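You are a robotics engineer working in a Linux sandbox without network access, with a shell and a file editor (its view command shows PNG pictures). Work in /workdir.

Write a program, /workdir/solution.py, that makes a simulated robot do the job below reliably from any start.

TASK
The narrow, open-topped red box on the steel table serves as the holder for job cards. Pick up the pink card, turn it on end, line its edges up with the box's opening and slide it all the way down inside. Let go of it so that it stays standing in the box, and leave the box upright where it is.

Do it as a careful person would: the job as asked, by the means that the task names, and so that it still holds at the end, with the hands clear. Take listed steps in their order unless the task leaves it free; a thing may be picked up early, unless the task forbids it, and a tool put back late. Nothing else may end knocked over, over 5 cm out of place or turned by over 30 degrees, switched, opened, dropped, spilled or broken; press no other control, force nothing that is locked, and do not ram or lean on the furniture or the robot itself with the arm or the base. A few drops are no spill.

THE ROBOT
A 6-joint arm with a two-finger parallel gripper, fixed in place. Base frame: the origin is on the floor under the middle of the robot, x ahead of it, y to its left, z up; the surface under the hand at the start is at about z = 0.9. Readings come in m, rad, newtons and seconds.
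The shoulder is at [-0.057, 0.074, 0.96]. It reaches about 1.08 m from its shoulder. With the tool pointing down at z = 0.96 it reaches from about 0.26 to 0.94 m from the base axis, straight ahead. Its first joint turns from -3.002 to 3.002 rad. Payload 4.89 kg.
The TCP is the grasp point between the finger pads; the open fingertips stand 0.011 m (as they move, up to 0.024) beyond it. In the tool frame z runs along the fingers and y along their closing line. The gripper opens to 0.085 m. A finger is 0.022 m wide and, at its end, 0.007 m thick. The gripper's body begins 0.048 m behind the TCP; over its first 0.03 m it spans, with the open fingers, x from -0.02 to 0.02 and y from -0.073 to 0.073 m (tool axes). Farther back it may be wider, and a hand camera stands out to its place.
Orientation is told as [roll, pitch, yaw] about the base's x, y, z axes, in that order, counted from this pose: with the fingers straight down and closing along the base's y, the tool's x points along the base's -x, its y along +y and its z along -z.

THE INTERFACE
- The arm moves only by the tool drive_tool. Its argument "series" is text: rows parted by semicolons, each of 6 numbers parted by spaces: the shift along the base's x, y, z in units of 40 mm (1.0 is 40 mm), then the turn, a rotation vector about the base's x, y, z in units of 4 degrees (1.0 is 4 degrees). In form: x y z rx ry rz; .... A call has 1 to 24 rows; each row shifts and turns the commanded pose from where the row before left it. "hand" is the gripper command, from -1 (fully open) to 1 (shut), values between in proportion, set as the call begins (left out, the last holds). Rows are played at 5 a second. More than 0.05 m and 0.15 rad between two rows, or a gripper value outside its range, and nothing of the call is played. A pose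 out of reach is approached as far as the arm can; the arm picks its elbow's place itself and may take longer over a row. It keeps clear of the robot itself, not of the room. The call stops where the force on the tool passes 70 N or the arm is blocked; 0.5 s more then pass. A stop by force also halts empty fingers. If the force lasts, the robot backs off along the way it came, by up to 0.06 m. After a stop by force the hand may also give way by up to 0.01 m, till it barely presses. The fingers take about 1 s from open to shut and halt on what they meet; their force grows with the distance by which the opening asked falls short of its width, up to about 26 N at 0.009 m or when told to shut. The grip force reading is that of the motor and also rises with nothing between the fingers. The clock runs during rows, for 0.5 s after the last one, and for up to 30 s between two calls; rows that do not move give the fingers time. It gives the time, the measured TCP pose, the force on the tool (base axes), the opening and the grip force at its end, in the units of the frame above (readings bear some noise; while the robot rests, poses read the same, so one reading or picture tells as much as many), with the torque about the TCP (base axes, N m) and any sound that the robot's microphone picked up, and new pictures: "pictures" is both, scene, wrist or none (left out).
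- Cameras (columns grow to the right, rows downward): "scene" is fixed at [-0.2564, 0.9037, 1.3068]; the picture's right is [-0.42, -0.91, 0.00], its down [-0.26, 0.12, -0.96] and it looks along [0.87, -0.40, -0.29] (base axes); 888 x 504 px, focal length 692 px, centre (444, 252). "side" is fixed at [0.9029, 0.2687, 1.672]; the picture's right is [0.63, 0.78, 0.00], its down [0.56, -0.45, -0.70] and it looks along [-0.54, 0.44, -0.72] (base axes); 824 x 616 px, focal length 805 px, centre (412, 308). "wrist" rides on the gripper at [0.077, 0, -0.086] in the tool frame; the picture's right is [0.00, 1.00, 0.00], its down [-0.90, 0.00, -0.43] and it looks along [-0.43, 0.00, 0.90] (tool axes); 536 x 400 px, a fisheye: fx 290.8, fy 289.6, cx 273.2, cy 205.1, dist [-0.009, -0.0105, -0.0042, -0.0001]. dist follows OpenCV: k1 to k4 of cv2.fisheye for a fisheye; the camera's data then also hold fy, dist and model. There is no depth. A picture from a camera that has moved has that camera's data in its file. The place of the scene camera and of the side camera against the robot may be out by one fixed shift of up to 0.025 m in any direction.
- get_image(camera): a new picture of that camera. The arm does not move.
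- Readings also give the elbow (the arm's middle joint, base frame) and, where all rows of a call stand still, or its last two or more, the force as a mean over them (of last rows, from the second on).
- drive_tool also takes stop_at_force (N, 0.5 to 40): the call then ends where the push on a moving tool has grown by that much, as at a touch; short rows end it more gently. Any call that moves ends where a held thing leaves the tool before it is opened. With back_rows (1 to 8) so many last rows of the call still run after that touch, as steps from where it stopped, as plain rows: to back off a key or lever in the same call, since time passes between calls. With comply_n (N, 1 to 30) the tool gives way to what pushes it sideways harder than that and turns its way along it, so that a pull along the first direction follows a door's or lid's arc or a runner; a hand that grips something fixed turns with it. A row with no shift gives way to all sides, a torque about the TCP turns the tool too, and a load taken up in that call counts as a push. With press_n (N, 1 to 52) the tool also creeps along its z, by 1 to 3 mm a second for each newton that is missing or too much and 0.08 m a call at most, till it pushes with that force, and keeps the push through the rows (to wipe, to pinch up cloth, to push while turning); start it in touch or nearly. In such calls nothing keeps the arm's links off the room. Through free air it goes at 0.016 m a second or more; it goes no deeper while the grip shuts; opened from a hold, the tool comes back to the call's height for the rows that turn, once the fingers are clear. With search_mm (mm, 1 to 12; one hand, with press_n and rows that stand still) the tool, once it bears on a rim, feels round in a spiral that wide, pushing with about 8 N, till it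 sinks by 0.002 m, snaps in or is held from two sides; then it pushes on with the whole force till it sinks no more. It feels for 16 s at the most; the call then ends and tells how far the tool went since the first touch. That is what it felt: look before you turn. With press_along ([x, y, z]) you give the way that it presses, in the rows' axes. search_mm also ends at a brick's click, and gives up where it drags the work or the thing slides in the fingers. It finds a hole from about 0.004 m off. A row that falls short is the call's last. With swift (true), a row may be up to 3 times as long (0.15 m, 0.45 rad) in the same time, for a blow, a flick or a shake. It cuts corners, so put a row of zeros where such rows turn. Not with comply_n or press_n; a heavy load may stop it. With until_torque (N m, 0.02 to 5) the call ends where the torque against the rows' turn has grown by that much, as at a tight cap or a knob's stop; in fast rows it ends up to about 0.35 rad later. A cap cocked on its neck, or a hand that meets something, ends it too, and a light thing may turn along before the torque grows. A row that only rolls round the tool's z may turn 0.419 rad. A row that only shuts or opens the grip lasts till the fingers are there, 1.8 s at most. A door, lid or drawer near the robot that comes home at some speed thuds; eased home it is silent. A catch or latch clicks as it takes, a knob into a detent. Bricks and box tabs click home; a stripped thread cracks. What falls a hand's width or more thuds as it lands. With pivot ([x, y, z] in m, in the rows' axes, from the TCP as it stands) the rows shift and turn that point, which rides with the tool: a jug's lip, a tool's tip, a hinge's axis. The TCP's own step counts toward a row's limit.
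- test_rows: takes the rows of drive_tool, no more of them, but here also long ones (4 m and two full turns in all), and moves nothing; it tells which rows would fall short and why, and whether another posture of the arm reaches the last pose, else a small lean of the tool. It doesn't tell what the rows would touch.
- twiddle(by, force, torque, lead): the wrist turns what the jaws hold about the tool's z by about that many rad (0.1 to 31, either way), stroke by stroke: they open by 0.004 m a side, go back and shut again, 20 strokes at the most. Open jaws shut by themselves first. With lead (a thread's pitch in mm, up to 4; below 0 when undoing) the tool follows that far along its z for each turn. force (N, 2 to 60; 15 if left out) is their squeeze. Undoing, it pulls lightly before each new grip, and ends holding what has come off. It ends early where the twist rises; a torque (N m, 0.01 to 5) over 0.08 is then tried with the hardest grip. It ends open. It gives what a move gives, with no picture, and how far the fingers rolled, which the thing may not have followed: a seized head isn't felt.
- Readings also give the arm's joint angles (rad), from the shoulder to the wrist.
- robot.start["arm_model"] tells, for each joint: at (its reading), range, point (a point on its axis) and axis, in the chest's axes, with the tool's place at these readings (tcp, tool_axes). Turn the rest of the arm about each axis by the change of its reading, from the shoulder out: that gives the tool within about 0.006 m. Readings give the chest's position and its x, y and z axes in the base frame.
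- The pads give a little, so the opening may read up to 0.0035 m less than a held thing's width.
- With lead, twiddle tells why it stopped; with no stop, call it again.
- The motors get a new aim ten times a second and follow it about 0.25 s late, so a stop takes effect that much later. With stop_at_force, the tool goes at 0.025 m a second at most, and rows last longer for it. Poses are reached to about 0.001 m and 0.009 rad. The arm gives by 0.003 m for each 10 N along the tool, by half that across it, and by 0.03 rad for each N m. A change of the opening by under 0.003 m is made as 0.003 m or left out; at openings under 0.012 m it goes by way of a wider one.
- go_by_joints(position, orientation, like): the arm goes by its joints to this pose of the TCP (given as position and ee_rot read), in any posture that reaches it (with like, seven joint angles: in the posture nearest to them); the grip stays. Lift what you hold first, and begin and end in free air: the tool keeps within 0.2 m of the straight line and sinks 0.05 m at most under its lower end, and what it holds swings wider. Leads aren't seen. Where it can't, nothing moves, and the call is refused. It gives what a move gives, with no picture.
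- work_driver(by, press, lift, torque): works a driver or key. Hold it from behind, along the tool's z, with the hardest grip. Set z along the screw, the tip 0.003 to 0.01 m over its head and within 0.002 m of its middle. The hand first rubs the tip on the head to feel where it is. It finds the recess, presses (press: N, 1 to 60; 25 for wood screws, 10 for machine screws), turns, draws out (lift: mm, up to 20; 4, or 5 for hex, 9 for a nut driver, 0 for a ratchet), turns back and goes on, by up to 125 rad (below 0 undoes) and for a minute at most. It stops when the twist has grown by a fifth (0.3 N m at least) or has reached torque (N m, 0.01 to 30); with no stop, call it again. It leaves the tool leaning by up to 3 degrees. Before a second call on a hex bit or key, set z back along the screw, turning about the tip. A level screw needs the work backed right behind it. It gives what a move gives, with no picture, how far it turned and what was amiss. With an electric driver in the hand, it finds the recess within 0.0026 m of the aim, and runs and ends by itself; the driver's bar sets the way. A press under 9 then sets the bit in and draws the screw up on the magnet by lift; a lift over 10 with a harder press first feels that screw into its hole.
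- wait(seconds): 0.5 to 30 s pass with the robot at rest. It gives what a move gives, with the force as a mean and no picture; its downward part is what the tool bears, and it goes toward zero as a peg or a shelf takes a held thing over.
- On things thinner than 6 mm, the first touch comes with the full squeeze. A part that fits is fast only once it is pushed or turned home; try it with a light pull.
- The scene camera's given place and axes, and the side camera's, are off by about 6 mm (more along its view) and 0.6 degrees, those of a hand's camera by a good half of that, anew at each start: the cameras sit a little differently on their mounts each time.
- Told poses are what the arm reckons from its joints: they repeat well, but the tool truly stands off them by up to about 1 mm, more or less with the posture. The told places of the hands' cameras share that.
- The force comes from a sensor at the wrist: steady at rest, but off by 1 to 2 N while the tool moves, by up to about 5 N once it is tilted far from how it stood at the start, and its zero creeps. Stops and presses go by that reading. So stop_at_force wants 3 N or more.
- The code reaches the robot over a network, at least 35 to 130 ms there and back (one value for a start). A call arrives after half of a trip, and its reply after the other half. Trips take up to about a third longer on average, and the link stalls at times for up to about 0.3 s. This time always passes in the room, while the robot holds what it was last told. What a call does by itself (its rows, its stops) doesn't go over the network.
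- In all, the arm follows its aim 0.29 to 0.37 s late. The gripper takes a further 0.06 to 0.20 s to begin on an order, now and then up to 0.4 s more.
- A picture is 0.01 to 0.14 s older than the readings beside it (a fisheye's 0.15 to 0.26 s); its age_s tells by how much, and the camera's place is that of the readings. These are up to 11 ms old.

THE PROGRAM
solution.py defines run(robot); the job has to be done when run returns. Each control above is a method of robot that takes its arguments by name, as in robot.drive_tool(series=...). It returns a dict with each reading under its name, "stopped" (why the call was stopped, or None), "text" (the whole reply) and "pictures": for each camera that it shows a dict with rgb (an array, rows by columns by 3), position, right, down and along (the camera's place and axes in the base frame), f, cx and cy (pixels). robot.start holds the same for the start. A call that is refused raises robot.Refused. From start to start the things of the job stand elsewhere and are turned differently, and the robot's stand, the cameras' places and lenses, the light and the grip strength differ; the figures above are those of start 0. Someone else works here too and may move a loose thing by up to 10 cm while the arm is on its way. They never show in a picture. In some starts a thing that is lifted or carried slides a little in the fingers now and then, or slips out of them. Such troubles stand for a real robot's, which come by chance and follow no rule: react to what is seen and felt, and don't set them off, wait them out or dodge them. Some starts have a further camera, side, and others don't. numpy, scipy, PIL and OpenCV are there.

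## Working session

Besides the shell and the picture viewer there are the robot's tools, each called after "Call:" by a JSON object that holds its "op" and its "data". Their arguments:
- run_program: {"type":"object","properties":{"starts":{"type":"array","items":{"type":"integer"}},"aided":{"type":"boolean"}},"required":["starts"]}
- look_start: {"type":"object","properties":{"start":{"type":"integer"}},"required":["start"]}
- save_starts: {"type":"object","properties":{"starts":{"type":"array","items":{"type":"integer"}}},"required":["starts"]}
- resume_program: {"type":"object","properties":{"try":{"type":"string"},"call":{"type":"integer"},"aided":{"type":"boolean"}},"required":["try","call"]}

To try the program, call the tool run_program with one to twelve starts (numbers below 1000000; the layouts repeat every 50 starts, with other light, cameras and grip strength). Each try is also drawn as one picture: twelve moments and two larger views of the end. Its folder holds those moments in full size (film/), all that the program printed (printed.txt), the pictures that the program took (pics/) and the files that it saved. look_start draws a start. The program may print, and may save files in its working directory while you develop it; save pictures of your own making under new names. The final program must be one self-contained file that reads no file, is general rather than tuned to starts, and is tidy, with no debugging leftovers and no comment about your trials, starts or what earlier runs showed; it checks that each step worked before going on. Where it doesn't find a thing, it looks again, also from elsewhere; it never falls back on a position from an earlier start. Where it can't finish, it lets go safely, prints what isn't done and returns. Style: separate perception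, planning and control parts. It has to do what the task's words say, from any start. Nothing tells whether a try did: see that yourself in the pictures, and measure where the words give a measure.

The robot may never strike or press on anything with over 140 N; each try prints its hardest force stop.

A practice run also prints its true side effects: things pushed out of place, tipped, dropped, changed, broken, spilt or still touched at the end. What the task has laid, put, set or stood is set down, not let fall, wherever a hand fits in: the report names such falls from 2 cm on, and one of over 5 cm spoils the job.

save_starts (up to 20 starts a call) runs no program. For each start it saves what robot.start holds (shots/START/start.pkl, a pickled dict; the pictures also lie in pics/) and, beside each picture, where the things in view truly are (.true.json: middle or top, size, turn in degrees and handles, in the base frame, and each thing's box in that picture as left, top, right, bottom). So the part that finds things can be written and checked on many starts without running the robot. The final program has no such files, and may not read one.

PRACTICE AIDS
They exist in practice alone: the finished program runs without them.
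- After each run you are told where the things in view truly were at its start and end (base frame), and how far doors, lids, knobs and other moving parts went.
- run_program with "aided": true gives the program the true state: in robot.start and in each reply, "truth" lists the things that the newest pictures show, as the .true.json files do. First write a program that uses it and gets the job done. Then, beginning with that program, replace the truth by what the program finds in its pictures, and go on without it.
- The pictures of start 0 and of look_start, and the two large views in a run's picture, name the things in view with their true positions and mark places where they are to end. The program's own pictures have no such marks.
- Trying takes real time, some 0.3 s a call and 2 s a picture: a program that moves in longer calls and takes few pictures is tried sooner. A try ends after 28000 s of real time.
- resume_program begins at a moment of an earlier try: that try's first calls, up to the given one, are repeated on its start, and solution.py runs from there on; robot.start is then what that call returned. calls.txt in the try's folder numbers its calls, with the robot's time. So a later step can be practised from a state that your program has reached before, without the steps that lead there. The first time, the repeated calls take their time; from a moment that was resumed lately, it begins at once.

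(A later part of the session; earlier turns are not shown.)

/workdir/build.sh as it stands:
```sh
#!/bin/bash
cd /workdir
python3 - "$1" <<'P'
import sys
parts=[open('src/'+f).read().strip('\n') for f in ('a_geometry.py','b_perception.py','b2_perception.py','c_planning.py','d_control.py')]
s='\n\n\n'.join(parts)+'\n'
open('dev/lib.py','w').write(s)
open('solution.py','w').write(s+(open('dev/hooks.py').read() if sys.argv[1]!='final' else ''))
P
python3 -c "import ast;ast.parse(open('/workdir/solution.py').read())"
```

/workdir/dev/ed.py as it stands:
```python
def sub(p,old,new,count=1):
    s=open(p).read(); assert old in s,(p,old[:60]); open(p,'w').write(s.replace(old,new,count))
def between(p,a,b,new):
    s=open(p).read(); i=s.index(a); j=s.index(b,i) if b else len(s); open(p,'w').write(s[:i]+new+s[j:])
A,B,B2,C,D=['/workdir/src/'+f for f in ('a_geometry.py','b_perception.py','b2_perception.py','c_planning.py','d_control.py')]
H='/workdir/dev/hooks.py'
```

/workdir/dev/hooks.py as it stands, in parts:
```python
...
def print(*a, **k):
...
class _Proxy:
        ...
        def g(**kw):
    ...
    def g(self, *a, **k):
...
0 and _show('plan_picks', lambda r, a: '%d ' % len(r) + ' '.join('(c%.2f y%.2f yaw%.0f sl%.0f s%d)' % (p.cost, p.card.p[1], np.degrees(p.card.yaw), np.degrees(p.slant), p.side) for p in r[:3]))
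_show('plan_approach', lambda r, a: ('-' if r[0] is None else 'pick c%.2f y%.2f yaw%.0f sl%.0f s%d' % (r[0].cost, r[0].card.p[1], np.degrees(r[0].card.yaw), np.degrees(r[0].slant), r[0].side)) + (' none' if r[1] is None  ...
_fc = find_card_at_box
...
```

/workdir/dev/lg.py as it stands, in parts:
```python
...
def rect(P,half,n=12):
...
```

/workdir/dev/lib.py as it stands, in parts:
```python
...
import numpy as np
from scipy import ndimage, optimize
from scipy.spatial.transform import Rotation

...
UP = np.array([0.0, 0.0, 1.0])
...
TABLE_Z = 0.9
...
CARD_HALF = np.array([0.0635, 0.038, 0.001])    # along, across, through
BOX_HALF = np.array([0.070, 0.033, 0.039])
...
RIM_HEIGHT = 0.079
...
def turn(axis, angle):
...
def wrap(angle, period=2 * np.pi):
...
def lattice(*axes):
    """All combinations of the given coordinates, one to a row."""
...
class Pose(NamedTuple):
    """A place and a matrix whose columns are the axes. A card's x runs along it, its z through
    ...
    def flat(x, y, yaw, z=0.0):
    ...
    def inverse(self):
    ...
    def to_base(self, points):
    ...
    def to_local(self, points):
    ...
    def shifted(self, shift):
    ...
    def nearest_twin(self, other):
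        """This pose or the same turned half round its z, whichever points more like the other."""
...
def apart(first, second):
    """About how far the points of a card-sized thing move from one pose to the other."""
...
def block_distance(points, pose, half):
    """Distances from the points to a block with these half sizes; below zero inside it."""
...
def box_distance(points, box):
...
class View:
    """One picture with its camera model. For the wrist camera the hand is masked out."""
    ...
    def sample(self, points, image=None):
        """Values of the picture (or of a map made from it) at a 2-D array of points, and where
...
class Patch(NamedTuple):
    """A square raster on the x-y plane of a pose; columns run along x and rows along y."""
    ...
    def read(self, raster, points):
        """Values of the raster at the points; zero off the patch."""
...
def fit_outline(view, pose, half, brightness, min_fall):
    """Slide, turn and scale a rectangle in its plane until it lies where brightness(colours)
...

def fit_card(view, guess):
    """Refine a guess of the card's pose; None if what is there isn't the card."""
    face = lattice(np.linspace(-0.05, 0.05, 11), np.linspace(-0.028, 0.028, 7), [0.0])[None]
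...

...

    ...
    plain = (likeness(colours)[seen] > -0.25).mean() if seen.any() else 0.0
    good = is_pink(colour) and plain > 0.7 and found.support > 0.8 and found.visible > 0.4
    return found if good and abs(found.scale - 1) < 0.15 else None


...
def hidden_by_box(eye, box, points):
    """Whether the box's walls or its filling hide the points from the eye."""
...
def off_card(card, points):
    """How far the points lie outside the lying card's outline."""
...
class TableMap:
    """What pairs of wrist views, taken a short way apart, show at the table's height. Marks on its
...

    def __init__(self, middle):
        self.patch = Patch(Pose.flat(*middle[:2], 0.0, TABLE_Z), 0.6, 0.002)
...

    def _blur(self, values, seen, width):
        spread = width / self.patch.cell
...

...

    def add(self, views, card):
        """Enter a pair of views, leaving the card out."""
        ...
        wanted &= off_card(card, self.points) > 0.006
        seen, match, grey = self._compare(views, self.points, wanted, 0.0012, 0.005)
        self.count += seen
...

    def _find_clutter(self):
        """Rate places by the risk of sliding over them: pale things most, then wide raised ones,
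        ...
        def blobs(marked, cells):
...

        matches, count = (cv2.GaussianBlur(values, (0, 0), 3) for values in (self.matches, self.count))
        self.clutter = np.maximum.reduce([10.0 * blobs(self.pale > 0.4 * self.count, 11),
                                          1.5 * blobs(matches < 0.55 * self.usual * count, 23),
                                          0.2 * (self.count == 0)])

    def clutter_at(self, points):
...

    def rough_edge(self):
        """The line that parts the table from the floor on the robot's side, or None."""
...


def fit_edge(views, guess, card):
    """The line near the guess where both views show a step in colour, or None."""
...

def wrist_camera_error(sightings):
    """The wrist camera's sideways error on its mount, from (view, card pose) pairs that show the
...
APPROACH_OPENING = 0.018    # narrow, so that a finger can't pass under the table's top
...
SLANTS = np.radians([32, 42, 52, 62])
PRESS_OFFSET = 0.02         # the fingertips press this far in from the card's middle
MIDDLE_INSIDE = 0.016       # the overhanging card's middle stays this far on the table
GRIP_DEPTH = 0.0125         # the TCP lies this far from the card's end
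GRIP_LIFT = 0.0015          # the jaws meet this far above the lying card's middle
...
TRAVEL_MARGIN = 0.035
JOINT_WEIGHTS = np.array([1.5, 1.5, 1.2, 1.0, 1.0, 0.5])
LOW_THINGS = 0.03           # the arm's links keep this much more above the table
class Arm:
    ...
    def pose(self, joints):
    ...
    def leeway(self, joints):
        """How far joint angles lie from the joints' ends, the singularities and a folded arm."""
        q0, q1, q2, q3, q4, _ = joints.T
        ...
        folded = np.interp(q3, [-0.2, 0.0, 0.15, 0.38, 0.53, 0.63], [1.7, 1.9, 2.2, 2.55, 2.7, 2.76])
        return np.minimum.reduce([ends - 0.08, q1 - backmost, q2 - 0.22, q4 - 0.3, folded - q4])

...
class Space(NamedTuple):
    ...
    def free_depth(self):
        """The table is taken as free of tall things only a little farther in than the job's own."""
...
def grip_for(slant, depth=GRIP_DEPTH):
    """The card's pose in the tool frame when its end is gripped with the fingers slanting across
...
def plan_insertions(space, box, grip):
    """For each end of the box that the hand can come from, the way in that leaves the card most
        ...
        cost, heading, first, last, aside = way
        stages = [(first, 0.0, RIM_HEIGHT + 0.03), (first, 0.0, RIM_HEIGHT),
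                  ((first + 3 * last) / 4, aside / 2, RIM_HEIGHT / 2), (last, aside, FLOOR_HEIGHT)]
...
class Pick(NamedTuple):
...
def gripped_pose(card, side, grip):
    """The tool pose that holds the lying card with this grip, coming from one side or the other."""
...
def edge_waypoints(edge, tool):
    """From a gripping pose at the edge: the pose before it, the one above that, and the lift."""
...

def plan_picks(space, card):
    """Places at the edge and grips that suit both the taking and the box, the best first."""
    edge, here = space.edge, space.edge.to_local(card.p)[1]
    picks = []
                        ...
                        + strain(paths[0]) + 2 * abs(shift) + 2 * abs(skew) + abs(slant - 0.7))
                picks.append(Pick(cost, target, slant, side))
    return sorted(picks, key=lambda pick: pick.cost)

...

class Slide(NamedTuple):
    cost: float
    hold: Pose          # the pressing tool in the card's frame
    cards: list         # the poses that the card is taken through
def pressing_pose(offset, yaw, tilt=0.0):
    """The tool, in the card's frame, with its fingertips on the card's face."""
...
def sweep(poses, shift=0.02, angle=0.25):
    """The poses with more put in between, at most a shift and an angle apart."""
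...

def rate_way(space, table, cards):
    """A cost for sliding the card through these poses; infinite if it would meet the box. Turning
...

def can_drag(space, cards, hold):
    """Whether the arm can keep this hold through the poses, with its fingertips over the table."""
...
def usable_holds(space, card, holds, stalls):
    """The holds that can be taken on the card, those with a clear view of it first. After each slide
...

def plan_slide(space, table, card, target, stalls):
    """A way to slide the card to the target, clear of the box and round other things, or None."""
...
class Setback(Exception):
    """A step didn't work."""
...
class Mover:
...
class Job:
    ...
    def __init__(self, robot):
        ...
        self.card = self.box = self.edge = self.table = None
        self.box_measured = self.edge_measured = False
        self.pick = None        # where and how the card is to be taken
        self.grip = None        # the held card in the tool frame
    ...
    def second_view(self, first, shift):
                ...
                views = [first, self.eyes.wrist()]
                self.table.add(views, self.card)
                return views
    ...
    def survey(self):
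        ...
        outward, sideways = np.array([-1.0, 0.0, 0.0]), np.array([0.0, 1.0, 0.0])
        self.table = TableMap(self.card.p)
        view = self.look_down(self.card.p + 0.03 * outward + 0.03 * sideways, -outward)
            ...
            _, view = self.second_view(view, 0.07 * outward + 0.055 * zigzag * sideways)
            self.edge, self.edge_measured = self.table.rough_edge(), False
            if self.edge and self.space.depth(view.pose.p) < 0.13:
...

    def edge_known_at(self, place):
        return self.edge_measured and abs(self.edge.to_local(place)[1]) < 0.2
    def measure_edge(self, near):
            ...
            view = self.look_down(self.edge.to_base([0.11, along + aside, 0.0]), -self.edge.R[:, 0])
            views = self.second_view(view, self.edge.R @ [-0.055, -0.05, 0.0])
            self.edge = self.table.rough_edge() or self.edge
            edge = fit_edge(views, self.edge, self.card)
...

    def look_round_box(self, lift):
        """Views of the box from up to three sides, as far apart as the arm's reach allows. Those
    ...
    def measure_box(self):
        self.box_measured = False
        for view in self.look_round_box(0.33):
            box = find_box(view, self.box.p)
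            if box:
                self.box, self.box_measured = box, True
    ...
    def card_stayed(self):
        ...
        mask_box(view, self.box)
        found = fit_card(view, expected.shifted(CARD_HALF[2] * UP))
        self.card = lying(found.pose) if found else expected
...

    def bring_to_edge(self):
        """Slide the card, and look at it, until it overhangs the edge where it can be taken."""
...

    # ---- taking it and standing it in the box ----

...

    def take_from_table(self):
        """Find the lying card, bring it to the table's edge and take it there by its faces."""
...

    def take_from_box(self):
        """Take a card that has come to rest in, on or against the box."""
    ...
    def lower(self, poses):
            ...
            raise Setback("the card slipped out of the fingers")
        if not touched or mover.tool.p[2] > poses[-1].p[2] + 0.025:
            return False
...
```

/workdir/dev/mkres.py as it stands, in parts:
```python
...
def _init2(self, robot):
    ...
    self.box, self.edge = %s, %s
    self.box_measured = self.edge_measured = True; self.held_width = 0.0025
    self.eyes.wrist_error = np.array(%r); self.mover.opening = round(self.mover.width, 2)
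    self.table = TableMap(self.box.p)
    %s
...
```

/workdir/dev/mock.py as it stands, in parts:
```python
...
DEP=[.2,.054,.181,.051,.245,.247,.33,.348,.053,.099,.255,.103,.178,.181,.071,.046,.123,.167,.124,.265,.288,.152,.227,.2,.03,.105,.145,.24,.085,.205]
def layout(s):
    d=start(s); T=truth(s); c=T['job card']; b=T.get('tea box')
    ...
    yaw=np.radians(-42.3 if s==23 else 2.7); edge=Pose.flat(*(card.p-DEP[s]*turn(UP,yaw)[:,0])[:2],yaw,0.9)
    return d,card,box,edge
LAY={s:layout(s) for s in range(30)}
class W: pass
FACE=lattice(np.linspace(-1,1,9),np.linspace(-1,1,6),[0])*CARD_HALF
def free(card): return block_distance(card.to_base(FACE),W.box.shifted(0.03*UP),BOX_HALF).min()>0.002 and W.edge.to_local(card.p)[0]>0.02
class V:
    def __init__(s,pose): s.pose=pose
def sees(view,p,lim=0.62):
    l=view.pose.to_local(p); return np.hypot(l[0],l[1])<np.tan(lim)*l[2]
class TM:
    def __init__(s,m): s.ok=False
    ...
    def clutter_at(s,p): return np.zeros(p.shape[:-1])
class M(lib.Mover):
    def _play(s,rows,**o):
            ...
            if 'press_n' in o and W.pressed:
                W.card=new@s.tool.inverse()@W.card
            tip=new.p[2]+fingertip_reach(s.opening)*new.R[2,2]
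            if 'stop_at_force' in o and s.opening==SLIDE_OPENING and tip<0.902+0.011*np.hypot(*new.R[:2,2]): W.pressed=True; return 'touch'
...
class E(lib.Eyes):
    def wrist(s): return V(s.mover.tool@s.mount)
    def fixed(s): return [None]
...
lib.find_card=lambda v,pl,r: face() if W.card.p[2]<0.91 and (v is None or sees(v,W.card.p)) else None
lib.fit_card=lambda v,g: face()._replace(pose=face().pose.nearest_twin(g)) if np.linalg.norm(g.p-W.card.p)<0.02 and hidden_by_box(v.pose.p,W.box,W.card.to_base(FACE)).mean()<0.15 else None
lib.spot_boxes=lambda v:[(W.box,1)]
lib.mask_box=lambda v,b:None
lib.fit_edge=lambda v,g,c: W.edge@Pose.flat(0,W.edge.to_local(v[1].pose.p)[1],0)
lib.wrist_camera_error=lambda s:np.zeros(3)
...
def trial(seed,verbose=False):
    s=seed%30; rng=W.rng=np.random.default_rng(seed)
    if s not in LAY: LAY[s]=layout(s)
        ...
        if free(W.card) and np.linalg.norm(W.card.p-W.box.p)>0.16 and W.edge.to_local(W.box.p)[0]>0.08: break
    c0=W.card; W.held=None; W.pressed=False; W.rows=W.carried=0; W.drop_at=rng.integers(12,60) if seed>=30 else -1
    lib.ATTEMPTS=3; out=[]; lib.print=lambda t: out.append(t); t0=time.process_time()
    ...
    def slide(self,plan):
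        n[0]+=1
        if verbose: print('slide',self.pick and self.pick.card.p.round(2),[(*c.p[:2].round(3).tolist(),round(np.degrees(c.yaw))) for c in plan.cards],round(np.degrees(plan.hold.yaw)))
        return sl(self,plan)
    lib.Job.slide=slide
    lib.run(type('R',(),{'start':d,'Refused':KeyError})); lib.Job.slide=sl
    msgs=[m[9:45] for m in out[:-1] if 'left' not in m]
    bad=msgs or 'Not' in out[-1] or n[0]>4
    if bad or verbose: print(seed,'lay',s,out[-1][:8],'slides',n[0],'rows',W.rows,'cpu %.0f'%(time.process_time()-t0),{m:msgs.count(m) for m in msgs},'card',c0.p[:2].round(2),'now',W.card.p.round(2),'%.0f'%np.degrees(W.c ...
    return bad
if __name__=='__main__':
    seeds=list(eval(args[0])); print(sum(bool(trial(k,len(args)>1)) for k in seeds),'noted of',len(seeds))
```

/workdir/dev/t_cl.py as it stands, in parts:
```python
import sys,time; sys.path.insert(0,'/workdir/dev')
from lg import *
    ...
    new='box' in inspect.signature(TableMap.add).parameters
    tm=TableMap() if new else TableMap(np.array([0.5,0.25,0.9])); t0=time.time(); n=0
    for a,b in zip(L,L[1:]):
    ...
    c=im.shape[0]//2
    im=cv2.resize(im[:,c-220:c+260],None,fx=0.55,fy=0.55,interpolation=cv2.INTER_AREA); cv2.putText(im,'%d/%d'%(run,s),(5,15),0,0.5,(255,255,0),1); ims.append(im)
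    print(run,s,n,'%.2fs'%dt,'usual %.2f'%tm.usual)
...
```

```bash
cd /workdir && rm -rf /tmp/src_bak6 && cp -r src /tmp/src_bak6 && cat > /tmp/e1.py <<'E'
import sys; sys.path.insert(0,'/workdir/dev')
from ed import *
# ---- geometry
sub(A,'from scipy import ndimage, optimize\n','from scipy import ndimage, optimize, sparse, spatial\nfrom scipy.sparse import csgraph\n')
# ---- perception
sub(B,'''def fit_card(view, guess):
    """Refine a guess of the card's pose; None if what is there isn't the card."""''',
'''def fit_card(view, guess, visible=0.4):
    """Refine a guess of the card's pose; None if what is there isn't the card, or if less than the
    given share of its outline shows."""''')
sub(B,'found.visible > 0.4\n','found.visible > visible\n')
between(B2,'    def __init__(self, middle):','    def _blur','''    def __init__(self):
        self.patch = Patch(Pose.flat(0.0, 0.0, 0.0, TABLE_Z), 1.05, 0.002)
        self.points = self.patch.points()
        self.count, self.matches, self.pale, self.floor, self.waived, self.unseen, self.clutter = (
            np.zeros((7, *self.points.shape[:2]), np.float32))
        self.usual = 1.0        # how well bare table matches with this camera

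''')
between(B2,'    def add(self, views, card):','        seen, match, grey =','''    def add(self, views, card, box):
        """Enter a pair of views, leaving out what the card and the box hide."""
        eye = views[0].pose.p
        covered = off_card(card, self.points) < 0.006
        self.waived += covered
        wanted = ~covered & (np.linalg.norm(self.points - views[1].pose.p, axis=-1) < 0.46)
        for view in views:
            wanted[wanted] = ~hidden_by_box(view.pose.p, box, self.points[wanted])
''')
sub(B2,'''    def _find_clutter(self):''','''    def waive(self, place):
        """Ask for no further look at a place, whether it was seen or not."""
        self.waived += np.linalg.norm(self.points - place, axis=-1) < 0.06
        self._find_clutter()

    def _find_clutter(self):''')
sub(B2,'''        self.clutter = np.maximum.reduce([''','''        self.unseen = blobs(self.count + self.waived == 0, 15)
        self.clutter = np.maximum.reduce([''')
sub(B2,'0.2 * (self.count == 0)])','0.01 * self.unseen])')
sub(B2,'''    def rough_edge(self):''','''    def unseen_at(self, points):
        return self.patch.read(self.unseen, points) > 0

    def rough_edge(self):''')
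sub(B2,'''def wrist_camera_error(''','''def join_edges(stretches):
    """The one line through the measured stretches of the table's edge."""
    ends = np.vstack([stretch.to_base(lattice([0], [-0.1, 0.1], [0])) for stretch in stretches])
    depth, along, _ = stretches[0].to_local(ends).T
    slope, offset = np.polyfit(along, depth, 1)
    return stretches[0] @ Pose.flat(offset, 0.0, -np.arctan(slope))


def wrist_camera_error(''')
# ---- planning
sub(C,'''        """How far joint angles lie from the joints' ends, the singularities and a folded arm."""''',
'''        """How far joint angles lie from the joints' ends, the singularities and the postures in
        which the arm meets itself or the robot's body."""''')
sub(C,'''        return np.minimum.reduce([ends - 0.08, q1 - backmost, q2 - 0.22, q4 - 0.3, folded - q4])''',
'''        return np.min([ends - 0.08, q0 + 1.86, q1 - backmost, q2 - 0.22, q4 - 0.3, folded - q4], 0)''')
sub(C,'(first, 0.0, RIM_HEIGHT + 0.03), (first','(first, 0.0, RIM_HEIGHT + 0.045), (first')
sub(C,'''GRIP_DEPTH = ''','''RUN_UP = 0.045              # the card is drawn straight out to the edge over this length
GRIP_DEPTH = ''')
sub(C,'''def plan_picks(space, card):
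    """Places at the edge and grips that suit both the taking and the box, the best first."""
    edge, here = space.edge, space.edge.to_local(card.p)[1]''','''def plan_picks(space, shunned):
    """Places at the edge and grips that suit both the taking and the box. Those near the shunned
    places cost more."""
    edge, here = space.edge, space.edge.to_local(space.card.p)[1]''')
sub(C,'''                picks.append(Pick(cost, target, slant, side))
    return sorted(picks, key=lambda pick: pick.cost)''','''                cost += sum(3.0 for place in shunned if np.linalg.norm(place - target.p) < 0.07)
                picks.append(Pick(cost, target, slant, side))
    return picks''')
sub(C,'''class Slide(NamedTuple):
    cost: float
''','''class Slide(NamedTuple):
''')
between(C,'def rate_way(','def can_drag(','''def spots_of(cards):
    """Rows of (x, y, yaw) for poses of the lying card."""
    return np.array([[*card.p[:2], card.yaw] for card in cards])


def footprints(spots):
    """For each spot, points all over the card and a margin round it."""
    face = lattice(np.linspace(-1, 1, 9), np.linspace(-1, 1, 6), [0]) * (CARD_HALF + 0.008)
    turns = Rotation.from_rotvec(spots * UP).as_matrix()
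    return np.einsum("nij,kj->nki", turns, face) + (spots * [1, 1, 0] + TABLE_Z * UP)[:, None]


class SlideWays:
    """The cheapest ways to slide the card from where it lies, searched on a grid of spots."""
    STEP = np.array([0.02, 0.02, np.pi / 12])

    def __init__(self, space, table):
        self.space, self.table, self.origin = space, table, spots_of([space.card])
        self.least_room = min(0.008, self._box_room(self.origin)[0] - 0.002)
        cells = np.mgrid[-55:56, -55:56, :12].reshape(3, -1).T
        spots = self.origin + cells * self.STEP
        depth = space.depth(spots)
        wanted = ((depth > min(0.04, space.depth(space.card.p) - 0.001))
                  & (depth < space.free_depth() - 0.09)
                  & (self._radius(spots) < max(0.9, self._radius(self.origin)[0] + 0.03)))
        self.spots, self.cells = spots[wanted], spatial.cKDTree(cells[wanted], boxsize=[0, 0, 12])
        first, second = self.cells.query_pairs(1.8, output_type="ndarray").T
        tolls = self._tolls(self.spots)
        costs = self._costs(self.spots[second] - self.spots[first], (tolls[first] + tolls[second]) / 2)
        self.totals, self.parents = csgraph.dijkstra(
            sparse.csr_matrix((costs, (first, second)), (len(tolls), len(tolls))), directed=False,
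            indices=self._nearest(self.origin[0]), return_predecessors=True)

    def _nearest(self, spot):
        return self.cells.query((spot - self.origin[0]) / self.STEP)[1]

    def _radius(self, spots):
        return np.linalg.norm(spots[:, :2] - self.space.arm.base[:2], axis=1)

    def _box_room(self, spots):
        return block_distance(footprints(spots), self.space.box, BOX_HALF + UP).min(1)

    def _clutter(self, spots):
        points = footprints(spots)
        return (self.table.clutter_at(points) * (self.space.depth(points) > 0.03)).mean(1)

    def _tolls(self, spots):
        """What a metre costs at each spot: more on other things, with the card or the hand near the
        box, near the edge, and at the limits of the arm's reach."""
        middles, radius = spots * [1, 1, 0] + TABLE_Z * UP, self._radius(spots)
        room = self._box_room(spots)
        lacks = [5 * (0.018 - room), 1000 * (room < self.least_room),
                 0.088 - box_distance(middles, self.space.box), 0.055 - self.space.depth(middles),
                 radius - 0.84, 0.3 - radius]
        return 3 + 200 * self._clutter(spots) + 1000 * np.maximum(lacks, 0).sum(0)

    @staticmethod
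    def _costs(steps, tolls):
        """Turning on the spot costs more than turning on the way: the fingertips slip more easily."""
        length, angle = np.hypot(steps[:, 0], steps[:, 1]), np.abs(wrap(steps[:, 2], np.pi))
        return tolls * np.hypot(length, 0.08 * angle) + 0.8 * np.maximum(angle - 10 * length, 0)

    def _leg_cost(self, first, last):
        spots = np.linspace(first, last, int(2 * np.linalg.norm((last - first) / self.STEP)) + 2)
        tolls = self._tolls(spots)
        return self._costs(np.diff(spots, axis=0), (tolls[1:] + tolls[:-1]) / 2).sum()

    def _last_leg(self, target):
        """The spots at the start and end of the last leg. A card that is nearly there goes straight."""
        card = self.space.card.nearest_twin(target)
        close = np.linalg.norm(card.p - target.p) < 0.05 and card.R[:, 0] @ target.R[:, 0] > 0.95
        spots = spots_of([card if close else target.shifted(RUN_UP * self.space.edge.R[:, 0]), target])
        return np.unwrap(spots, axis=0)

    def cost_to(self, target):
        """Infinite if the card wouldn't lie on bare table there."""
        leg = self._last_leg(target)
        if self._clutter(leg)[1] > 0.1:
            return np.inf
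        return self.totals[self._nearest(leg[0])] + self._leg_cost(*leg)

    def way_to(self, target):
        """The card's poses from where it lies to the target, with as few corners as pay."""
        leg = self._last_leg(target)
        chain = [self._nearest(leg[0])]
        while self.parents[chain[-1]] >= 0:
            chain.append(self.parents[chain[-1]])
        spots = np.unwrap([leg[0], *self.spots[chain]], axis=0, period=np.pi)[::-1]
        spent = np.cumsum([0, *map(self._leg_cost, spots, spots[1:])])
        corners = [0]
        while corners[-1] < len(spots) - 1:
            at = corners[-1]
            corners.append(next(k for k in range(len(spots) - 1, at, -1)
                                if self._leg_cost(spots[at], spots[k]) < spent[k] - spent[at] + 0.1))
        return [Pose.flat(*spot, target.p[2]) for spot in spots[corners]] + [target]


''')
between(C,'def plan_slide(',None,'''def plan_slide(space, cards, holds, stalls):
    """The slide through the poses with one of the holds, or None."""
    for hold in usable_holds(space, cards[0], holds, stalls):
        if can_drag(space, cards, hold):
            return Slide(hold, sweep(cards, 0.25, np.pi))
    return None


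def plan_fetch(space, cards, stalls):
    """A slide along the beginning of a way, with the hand turned and leaning as need be; or None."""
    holds = [pressing_pose(0.0, yaw, tilt) for tilt in (0.0, 0.3, -0.3, 0.55, -0.55, 0.75, -0.75)
             for yaw in np.arange(12) * np.pi / 6]
    steps = sweep(cards[:-1], 0.07, 0.7)
    return plan_slide(space, steps[:4], holds, stalls) or plan_slide(space, steps[:2], holds, stalls)


def plan_approach(space, table, shunned, stalls):
    """The pick and the slide to it that cost least together. Where no one hold will do for the whole
    way, the slide goes only part of it and there is no pick yet."""
    ways, options = SlideWays(space, table), []
    for pick in plan_picks(space, shunned):
        cost = ways.cost_to(pick.card)
        if cost < BLOCKED_WAY:
            options += [(pick.cost + cost, pick, True), (pick.cost + cost + 2.0, pick, False)]
    upright = [pressing_pose(PRESS_OFFSET, quarter * np.pi / 2) for quarter in (0, 2, 1, 3)]
    for _, pick, whole in sorted(options, key=lambda option: option[0])[:150]:
        cards = ways.way_to(pick.card)
        holds = [hold for hold in upright if can_drag(space, cards[-2:], hold)]
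        if holds:
            slide = plan_slide(space, cards, holds, stalls) if whole else plan_fetch(space, cards, stalls)
            if slide:
                return pick if whole else None, slide
    return None, None


def blind_spot(space, table, slide):
    """The first place that the card would pass over and that hasn't been looked at, or None."""
    points = footprints(spots_of(sweep(slide.cards))).reshape(-1, 3)
    return next(iter(points[table.unseen_at(points) & (space.depth(points) > 0.03)]), None)
''')
sub(C,'''JOINT_WEIGHTS = ''','''BLOCKED_WAY = 60.0          # a slide that costs more than this would push something aside
JOINT_WEIGHTS = ''')
# ---- control
sub(D,'''        self.box_measured = self.edge_measured = False
''','''        self.box_measured = False
        self.stretches = []     # the parts of the table's edge that have been measured closely
        self.shunned = []       # places at the edge where the card couldn't be taken
''')
sub(D,'self.table.add(views, self.card)','self.table.add(views, self.card, self.box)')
sub(D,'self.table = TableMap(self.card.p)','self.table, self.stretches = TableMap(), []')
sub(D,'self.edge, self.edge_measured = self.table.rough_edge(), False','self.edge = self.table.rough_edge()')
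between(D,'    def edge_known_at(','    def look_round_box','''    def map_around(self, place):
        view = self.look_down(place + 0.05 * self.edge.R[:, 0], -self.edge.R[:, 0])
        return self.second_view(view, self.edge.R @ SIDE_STEP)

    def edge_known_at(self, place):
        return any(abs(stretch.to_local(place)[1]) < 0.2 for stretch in self.stretches)

    def measure_edge(self, near):
        """Fit the table's edge close to a place, from another spot along it if need be."""
        for aside in (0.03, 0.12, -0.08):
            with contextlib.suppress(NoRoute):
                views = self.map_around(near + self.edge.R @ [0.045, aside, 0.0])
                if not self.stretches:
                    self.edge = self.table.rough_edge() or self.edge
                stretch = fit_edge(views, self.edge, self.card)
                if stretch:
                    self.stretches.append(stretch)
                    self.edge = join_edges(self.stretches)
                    return
        self.shunned.append(near)
        self.edge = self.edge if self.stretches else None
        raise Setback("the table's edge couldn't be measured")

''')
sub(D,'self.second_view(view, self.edge.R @ [-0.055, -0.05, 0.0])','self.second_view(view, self.edge.R @ SIDE_STEP)')
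sub(D,'''STILL = ''','''SIDE_STEP = (-0.055, -0.05, 0)  # from one view of a pair to the other, in the edge's frame
STILL = ''')
sub(D,'fit_card(view, expected.shifted(CARD_HALF[2] * UP))','fit_card(view, expected.shifted(CARD_HALF[2] * UP), visible=0.25)')
between(D,'    def bring_to_edge(','    # ---- taking it','''    def choose_slide(self):
        """Plan a slide, and plan again after each look that its way or its end still needs."""
        for _ in range(10):
            self.pick, slide = plan_approach(self.space, self.table, self.shunned, self.stalls)
            if slide is None:
                break
            unseen = blind_spot(self.space, self.table, slide)
            if self.pick and not self.edge_known_at(self.pick.card.p):
                self.measure_edge(self.pick.card.p)
            elif unseen is not None:
                self.table.waive(unseen)
                with contextlib.suppress(NoRoute):
                    self.map_around(unseen)
            else:
                return slide
        raise Setback("no way to the table's edge was found")

    def bring_to_edge(self):
        """Slide the card, and look at it, until it overhangs the edge where it can be taken."""
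        for _ in range(8):
            slide = self.choose_slide()
            self.slide(slide)
            self.look_at_card()
            if self.pick and self.ready_to_take():
                return
            before = slide.cards[0]
            self.stalls = self.stalls + 1 if apart(self.card.nearest_twin(before), before) < 0.01 else 0
        raise Setback("the card didn't come to lie over the edge")

''')
between(D,'    def take_from_table(','    def take_from_box','''    def take_at_edge(self):
        grip = grip_for(self.pick.slant)
        self.taken = gripped_pose(self.card, self.pick.side, grip)
        before, above, lifted = edge_waypoints(self.edge, self.taken)
        self.mover.set_opening(APPROACH_OPENING)
        self.travel_to(above)
        self.mover.move(before, shift=0.015)
        self.way_out = [before, above]
        self.grasp(grip, self.taken, lifted)

    def take_from_table(self):
        """Find the lying card, bring it to the table's edge and take it there by its faces."""
        self.spot_things()
        if self.edge is None:
            self.survey()
        else:
            self.look_at_card()
        self.measure_box()
        if not any(plan_insertions(self.space, self.box, grip_for(slant)) for slant in SLANTS):
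            raise Setback("the box is out of reach")
        self.bring_to_edge()
        try:
            self.take_at_edge()
        except Setback:
            self.shunned.append(self.pick.card.p)
            self.stretches = []
            raise

''')
sub(D,'poses[-1].p[2] + 0.025','poses[-1].p[2] + 0.04')
sub(H,"""' slide cost %.2f hold %.0f ' % (r[1].cost, np.degrees(r[1].hold.yaw))""","""' slide hold %.0f ' % np.degrees(r[1].hold.yaw)""")
sub('/workdir/dev/mkres.py','self.box_measured = self.edge_measured = True','self.box_measured = True; self.stretches = [self.edge]')
sub('/workdir/dev/mkres.py','TableMap(self.box.p)','TableMap()')
E
python3 /tmp/e1.py && ./build.sh dev && python3 -c "import scipy,numpy;print(scipy.__version__,numpy.__version__)" && sed -i 's/im\[:,c-220:c+260\]/im[c-300:,c+30:]/; s/fx=0.55,fy=0.55/fx=0.5,fy=0.5/' dev/t_cl.py && python3 dev/t_cl.py "[(38,35),(38,38),(36,178),(35,156),(32,173),(28,105)]"
```

```text
1.16.1 2.3.5
38 35 6 0.73s usual 0.74
38 38 7 0.69s usual 0.77
36 178 5 0.70s usual 0.80
35 156 6 0.72s usual 0.76
32 173 3 0.73s usual 0.69
28 105 5 0.73s usual 0.70
```

View /tmp/a.png

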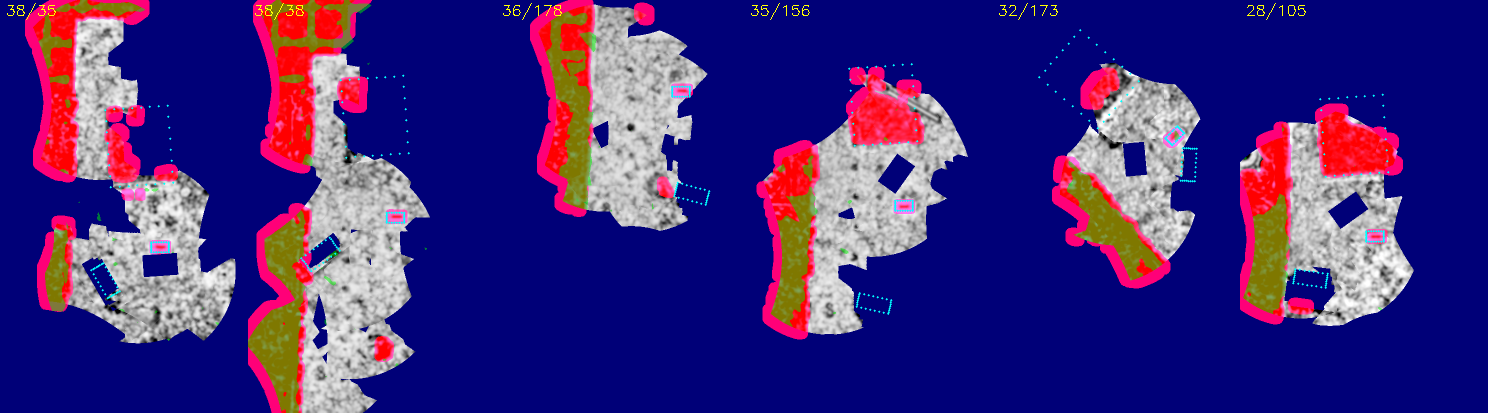

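```bash
cd /workdir && cat > /tmp/e2.py <<'E'
import sys; sys.path.insert(0,'/workdir/dev')
from ed import *
M='/workdir/dev/mock.py'
sub(M,"    return d,card,box,edge\n","    if s>=30: edge=Pose.flat(*(EDG[s-30]*turn(UP,yaw)[:2,0]),yaw,0.9)\n    return d,card,box,edge\n")
sub(M,"def layout(s):","DEP+=[0]*10; EDG=[.245,.275,.305,.275,.275,.349,.24,.315,.303,.275]\ndef layout(s):")
sub(M,"for s in range(30)}","for s in range(40)}")
between(M,"def free(card)","def sees(",'''def obst(p):
    """0 bare, 1 raised/off table, 2 pale"""
    l=W.edge.to_local(p); ins=lambda c,h:(np.abs(l[...,:2]-c)<h).all(-1)
    return np.where(ins(W.tp,[.035,.02]),2,ins(W.sp,[.125,.15])|(l[...,1]<W.end)|(l[...,1]>W.end+1.62)|(l[...,0]<0))
def hits(card):
    p=card.to_base(FACE); l=W.edge.to_local(p); return ((obst(p)>0)&(l[:,0]>0.01)&(l[:,1]>W.end)).any() or obst(card.p)>0
def free(card): return block_distance(card.to_base(FACE),W.box.shifted(0.03*UP),BOX_HALF).min()>0.002 and W.edge.to_local(card.p)[0]>0.02 and not hits(card)
def V(pose,tool,opening):
    pic=dict(LAY[0][0]['pictures']['wrist'],position=pose.p,right=pose.R[:,0],down=pose.R[:,1],along=pose.R[:,2])
    return View(pic,0.0,tool,opening)
''')
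between(M,"class TM:","class M(",'''class TM(lib.TableMap):
    ok=False
    def add(s,views,card,box):
        s.ok|=min(W.edge.to_local(v.pose.p)[0] for v in views)<0.2
        c=((views[1].pose.p[:2]+1.05)/0.002).astype(int); w=np.s_[max(c[1]-190,0):c[1]+190,max(c[0]-190,0):c[0]+190]; P=s.points[w]
        cov=off_card(card,P)<0.006; s.waived[w]+=cov
        seen=~cov&(np.linalg.norm(P-views[1].pose.p,axis=-1)<0.46)
        for v in views: seen&=v.sample(P)[1]; seen[seen]=~hidden_by_box(v.pose.p,box,P[seen])
        o=obst(P); s.count[w]+=seen; s.matches[w]+=seen*(o!=1); s.pale[w]+=seen*(o==2); s._find_clutter(); W.pairs+=1
    def rough_edge(s): return W.edge if s.ok else None
''')
sub(M,"W.card=new@s.tool.inverse()@W.card\n","W.card=new@s.tool.inverse()@W.card; W.hit+=hits(W.card) or box_distance(W.card.to_base(FACE),W.box).min()<=0; W.trail.append(W.card)\n")
sub(M,"V(s.mover.tool@s.mount)","V(s.mover.tool@s.mount,s.mover.tool,s.mover.width)")
between(M,"lib.fit_card=","lib.spot_boxes","""def fc(v,g,visible=0.4):
    f=face().pose.nearest_twin(g); v.rgb=v.rgb*0; vis=fit_outline(v,f,CARD_HALF,lambda c:c[...,0],1).visible
    return face()._replace(pose=f) if np.linalg.norm(g.p-W.card.p)<0.02 and vis>visible else None
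lib.fit_card=fc
""")
sub(M,"lib.mask_box=lambda v,b:None\n","")
between(M,"    s=seed%30;","    c0=W.card;",'''    s=seed%40; rng=W.rng=np.random.default_rng(seed)
    d,card,box,W.edge=LAY[s]; W.card,W.box=card,box; W.hit=W.pairs=0; W.trail=[]
    while True:
        W.sp=np.array([0.26,rng.uniform(-.2,.15)-(0 if s!=23 else -.3)]); W.tp=W.sp+[0.09,0.4]; W.end=W.sp[1]-rng.uniform(.2,.5)
        if seed>=1000:
            W.box=W.edge@Pose.flat(rng.uniform(.045,.2),rng.uniform(.35,.75)-W.edge.p@W.edge.R[:,1],rng.uniform(0,6.3))
            W.card=Pose.flat(rng.uniform(.3,.78),rng.uniform(.2,.75),rng.uniform(0,6.3),0.901)
            if np.hypot(*W.card.p[:2])>0.95: continue
        elif seed>=40:
            W.box=Pose.flat(*(box.p[:2]+rng.uniform(-.06,.06,2)),rng.uniform(0,6.3),0.9)
            W.card=Pose.flat(*(card.p[:2]+rng.uniform(-.09,.09,2)),rng.uniform(0,6.3),0.901)
        if free(W.card) and np.linalg.norm(W.card.p-W.box.p)>0.16 and W.edge.to_local(W.box.p)[0]>0.04: break
''')
sub(M,"if seed>=30 else -1","if seed>=40 else -1")
sub(M,"or n[0]>4","or n[0]>4 or W.hit")
sub(M,"'slides',n[0],","'slides',n[0],'pairs',W.pairs,'hit',W.hit,")
sub(M,"    return bad\n","""    if verbose:
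        im=np.repeat(np.array([200,90,255],np.uint8)[obst(lib.TableMap().points[200::2,500::2])][...,None],3,-1)
        px=lambda p:((p[:,:2]+1.05-[1.0,0.4])/0.004).astype(np.int32)
        for c in W.trail[::3]: cv2.polylines(im,[px(rect(c,CARD_HALF,2))],1,(255,0,200))
        cv2.fillPoly(im,[px(rect(W.box,BOX_HALF,2))],(255,0,0)); cv2.putText(im,str(seed),(5,15),0,0.5,(255,255,0),1); IMS.append(im); save('/tmp/a.png',grid(IMS,min(len(IMS),6)))
    return bad
IMS=[]
""")
E
python3 /tmp/e2.py && time python3 dev/mock.py "[35,38,31,36,5,0]" v
```

```text
slide [0.33 0.77 0.9 ] [(0.7, 0.46, -4), (0.64, 0.6, -4), (0.62, 0.62, -19), (0.5, 0.7, -19), (0.38, 0.78, -19), (0.374, 0.775, -19), (0.329, 0.773, -19)] 180
35 lay 35 Done: th slides 1 pairs 7 hit 0 rows 470 cpu 7 {} card [0.7  0.46] now [0.46 0.53 0.97] 150 box [0.48 0.52] 60 edge 0.35
slide [0.28 0.83 0.9 ] [(0.51, 0.388, -88), (0.51, 0.568, -88), (0.418, 0.699, -49), (0.325, 0.83, -9), (0.28, 0.828, -9)] 180
38 lay 38 Done: th slides 1 pairs 5 hit 0 rows 460 cpu 6 {} card [0.51 0.39] now [0.34 0.4  0.97] -126 box [0.35 0.42] 144 edge 0.30
slide [0.27 0.42 0.9 ] [(0.376, 0.425, -18), (0.316, 0.422, -1), (0.272, 0.42, -1)] 180
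31 lay 31 Done: th slides 1 pairs 3 hit 0 rows 376 cpu 4 {} card [0.38 0.42] now [0.29 0.6  0.97] 12 box [0.31 0.6 ] 102 edge 0.27
slide [0.24 0.41 0.9 ] [(0.299, 0.413, -12), (0.282, 0.412, -1), (0.237, 0.41, -1)] 180
36 lay 36 Done: th slides 1 pairs 3 hit 0 rows 386 cpu 4 {} card [0.3  0.41] now [0.32 0.68 0.97] -38 box [0.33 0.67] 52 edge 0.24
Still running in the background as job /tmp/bash_jobs.1000/d829d2e9aea7 (pid 2907).
```

View /tmp/a.png

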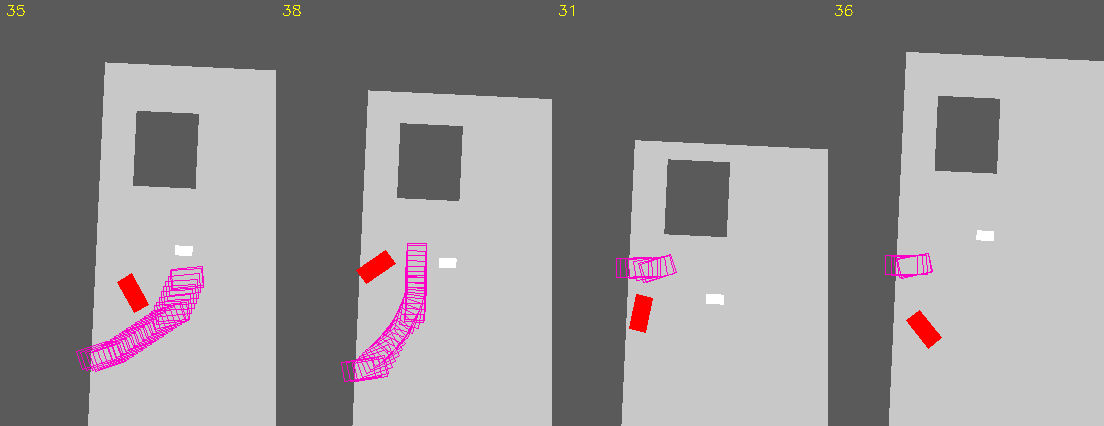

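```bash
cd /workdir && kill -- -$(cat /tmp/bash_jobs.1000/d829d2e9aea7/pid); python3 - <<'E'
import sys; sys.path.insert(0,'/workdir/dev')
from ed import *
M='/workdir/dev/mock.py'
sub(M,"    while True:\n        W.sp","    for _ in range(300):\n        W.sp")
sub(M,"if free(W.card) and np.linalg.norm(W.card.p-W.box.p)>0.16 and W.edge.to_local(W.box.p)[0]>0.04: break","if free(W.card) and (seed<40 or np.linalg.norm(W.card.p-W.box.p)>0.16 and W.edge.to_local(W.box.p)[0]>0.04): break")
sub(C,"spent[k] - spent[at] + 0.1))","spent[k] - spent[at] + 0.25))")
E
./build.sh dev; (timeout 500 python3 dev/mock.py "range(40)" > /tmp/m1.txt 2>&1 &  timeout 500 python3 dev/mock.py "range(1000,1030)" > /tmp/m2.txt 2>&1; wait); cat /tmp/m1.txt /tmp/m2.txt
```

```text
0 lay 0 Done: th slides 1 pairs 4 hit 22 rows 438 cpu 4 {} card [0.43 0.56] now [0.66 0.84 0.97] 152 box [0.68 0.83] 62 edge 0.26
2 lay 2 Done: th slides 1 pairs 3 hit 31 rows 408 cpu 4 {} card [0.42 0.57] now [0.55 0.88 0.97] -70 box [0.54 0.9 ] 20 edge 0.26
4 lay 4 Done: th slides 1 pairs 4 hit 30 rows 407 cpu 5 {} card [0.48 0.49] now [0.71 0.54 0.97] 80 box [0.71 0.52] -10 edge 0.26
5 lay 5 Done: th slides 1 pairs 4 hit 23 rows 403 cpu 5 {} card [0.49 0.24] now [0.34 0.53 0.97] 98 box [0.34 0.51] 8 edge 0.26
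6 lay 6 Done: th slides 1 pairs 6 hit 21 rows 465 cpu 9 {} card [0.67 0.09] now [0.58 0.59 0.97] -77 box [0.58 0.61] -167 edge 0.34
7 lay 7 Done: th slides 1 pairs 7 hit 21 rows 549 cpu 14 {} card [0.59 0.37] now [0.74 0.51 0.97] 70 box [0.74 0.53] -20 edge 0.26
9 lay 9 Done: th slides 1 pairs 3 hit 12 rows 400 cpu 4 {} card [0.39 0.55] now [0.4  0.79 0.97] 5 box [0.41 0.79] 95 edge 0.32
10 lay 10 Done: th slides 1 pairs 4 hit 26 rows 446 cpu 6 {} card [ 0.6  -0.22] now [0.77 0.28 0.97] -151 box [0.79 0.29] 119 edge 0.33
12 lay 12 Done: th slides 1 pairs 3 hit 11 rows 406 cpu 5 {} card [0.42 0.26] now [0.55 0.72 0.97] -39 box [0.57 0.71] 51 edge 0.26
13 lay 13 Done: th slides 1 pairs 3 hit 21 rows 402 cpu 4 {} card [0.42 0.44] now [0.57 0.73 0.97] 145 box [0.58 0.72] 55 edge 0.26
18 lay 18 Done: th slides 1 pairs 3 hit 13 rows 414 cpu 4 {} card [0.39 0.44] now [0.62 0.88 0.97] 179 box [0.64 0.88] -91 edge 0.28
20 lay 20 Done: th slides 1 pairs 5 hit 11 rows 462 cpu 5 {} card [0.52 0.64] now [0.75 0.6  0.97] -132 box [0.77 0.61] -42 edge 0.26
21 lay 21 Done: th slides 1 pairs 3 hit 28 rows 412 cpu 4 {} card [0.44 0.56] now [0.45 0.8  0.97] 146 box [0.46 0.79] 56 edge 0.32
22 lay 22 Done: th slides 1 pairs 4 hit 18 rows 443 cpu 5 {} card [0.46 0.3 ] now [0.67 0.34 0.97] -136 box [0.68 0.35] 134 edge 0.25
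26 lay 26 Done: th slides 1 pairs 3 hit 8 rows 427 cpu 4 {} card [0.36 0.63] now [0.66 0.61 0.97] 129 box [0.65 0.63] -141 edge 0.25
27 lay 27 Done: th slides 1 pairs 4 hit 11 rows 423 cpu 5 {} card [0.48 0.3 ] now [0.56 0.66 0.97] -66 box [0.57 0.64] 24 edge 0.25
16 noted of 40
1003 lay 3 Not done slides 0 pairs 8 hit 0 rows 174 cpu 7 {"no way to the table's edge was found": 3} card [0.71 0.41] now [0.71 0.41 0.9 ] 41 box [0.32 0.42] -102 edge 0.26
1005 lay 5 Not done slides 0 pairs 9 hit 0 rows 172 cpu 23 {"no way to the table's edge was found": 3} card [0.77 0.29] now [0.77 0.29 0.9 ] 179 box [0.32 0.62] -56 edge 0.26
1008 lay 8 Done: th slides 5 pairs 15 hit 0 rows 1080 cpu 17 {} card [0.71 0.45] now [0.35 0.43 0.97] 64 box [0.36 0.45] 154 edge 0.31
1009 lay 9 Done: th slides 5 pairs 12 hit 0 rows 1039 cpu 40 {} card [0.75 0.5 ] now [0.45 0.61 0.97] 42 box [0.47 0.63] -48 edge 0.32
1012 lay 12 Done: th slides 3 pairs 9 hit 56 rows 926 cpu 23 {} card [0.61 0.69] now [0.37 0.44 0.97] 31 box [0.39 0.45] 121 edge 0.26
1014 lay 14 Done: th slides 5 pairs 10 hit 63 rows 932 cpu 20 {} card [0.72 0.58] now [0.41 0.51 0.97] 82 box [0.4  0.49] -8 edge 0.27
1016 lay 16 Done: th slides 2 pairs 10 hit 54 rows 939 cpu 16 {} card [0.53 0.72] now [0.32 0.58 0.97] 62 box [0.33 0.6 ] 152 edge 0.26
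1018 lay 18 Done: th slides 2 pairs 4 hit 1 rows 662 cpu 6 {} card [0.52 0.53] now [0.32 0.65 0.97] 20 box [0.34 0.66] 110 edge 0.28
1019 lay 19 Done: th slides 4 pairs 11 hit 60 rows 880 cpu 19 {} card [0.76 0.33] now [0.42 0.7  0.97] 86 box [0.43 0.73] -4 edge 0.27
1021 lay 21 Done: th slides 4 pairs 11 hit 42 rows 983 cpu 12 {} card [0.76 0.49] now [0.46 0.38 0.97] 70 box [0.47 0.4 ] 160 edge 0.32
1023 lay 23 Not done slides 0 pairs 2 hit 0 rows 138 cpu 4 {"no way to the table's edge was found": 3} card [0.69 0.26] now [0.69 0.26 0.9 ] 125 box [0.52 0.04] 101 edge 0.25
1025 lay 25 Not done slides 0 pairs 4 hit 0 rows 205 cpu 18 {"no way to the table's edge was found": 3} card [0.35 0.2 ] now [0.35 0.2  0.9 ] -126 box [0.37 0.38] 115 edge 0.32
1027 lay 27 Not done slides 0 pairs 9 hit 0 rows 179 cpu 40 {"no way to the table's edge was found": 3} card [0.78 0.4 ] now [0.78 0.4  0.9 ] 40 box [0.37 0.37] -30 edge 0.25
13 noted of 30
```

```bash
cd /workdir && python3 - <<'E'
import sys; sys.path.insert(0,'/workdir/dev')
from ed import *
M='/workdir/dev/mock.py'
sub(M,"    return d,card,box,edge\n","    return d,card,box,edge@Pose.flat(0,-edge.p@edge.R[:,1],0)\n")
sub(M,"-(0 if s!=23 else -.3)","+(0 if seed>=1000 else min(W.edge.to_local(card.p)[1]-0.4,0))")
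E
(timeout 500 python3 dev/mock.py "range(40)" > /tmp/m1.txt 2>&1 &  timeout 550 python3 dev/mock.py "range(1000,1030)" > /tmp/m2.txt 2>&1; wait); cat /tmp/m1.txt /tmp/m2.txt
```

```text
24 lay 24 Not done slides 0 pairs 2 hit 0 rows 194 cpu 10 {"no way to the table's edge was found": 3} card [ 0.43 -0.29] now [ 0.43 -0.29  0.9 ] -66 box [0.84 0.16] -160 edge 0.39
1 noted of 40
1002 lay 2 Not done slides 0 pairs 9 hit 0 rows 176 cpu 27 {"no way to the table's edge was found": 3} card [0.78 0.36] now [0.78 0.36 0.9 ] 12 box [0.43 0.51] 135 edge 0.26
1005 lay 5 Not done slides 0 pairs 9 hit 0 rows 172 cpu 29 {"no way to the table's edge was found": 3} card [0.77 0.29] now [0.77 0.29 0.9 ] 179 box [0.32 0.62] -56 edge 0.26
1013 lay 13 Done: th slides 5 pairs 12 hit 0 rows 991 cpu 14 {} card [0.66 0.64] now [0.36 0.42 0.97] 90 box [0.36 0.4 ] 0 edge 0.26
1014 lay 14 Done: th slides 5 pairs 12 hit 0 rows 920 cpu 21 {} card [0.72 0.58] now [0.41 0.51 0.97] -98 box [0.4  0.49] -8 edge 0.27
1027 lay 27 Not done slides 0 pairs 9 hit 0 rows 179 cpu 31 {"no way to the table's edge was found": 3} card [0.78 0.4 ] now [0.78 0.4  0.9 ] 40 box [0.37 0.37] -30 edge 0.25
5 noted of 30
```

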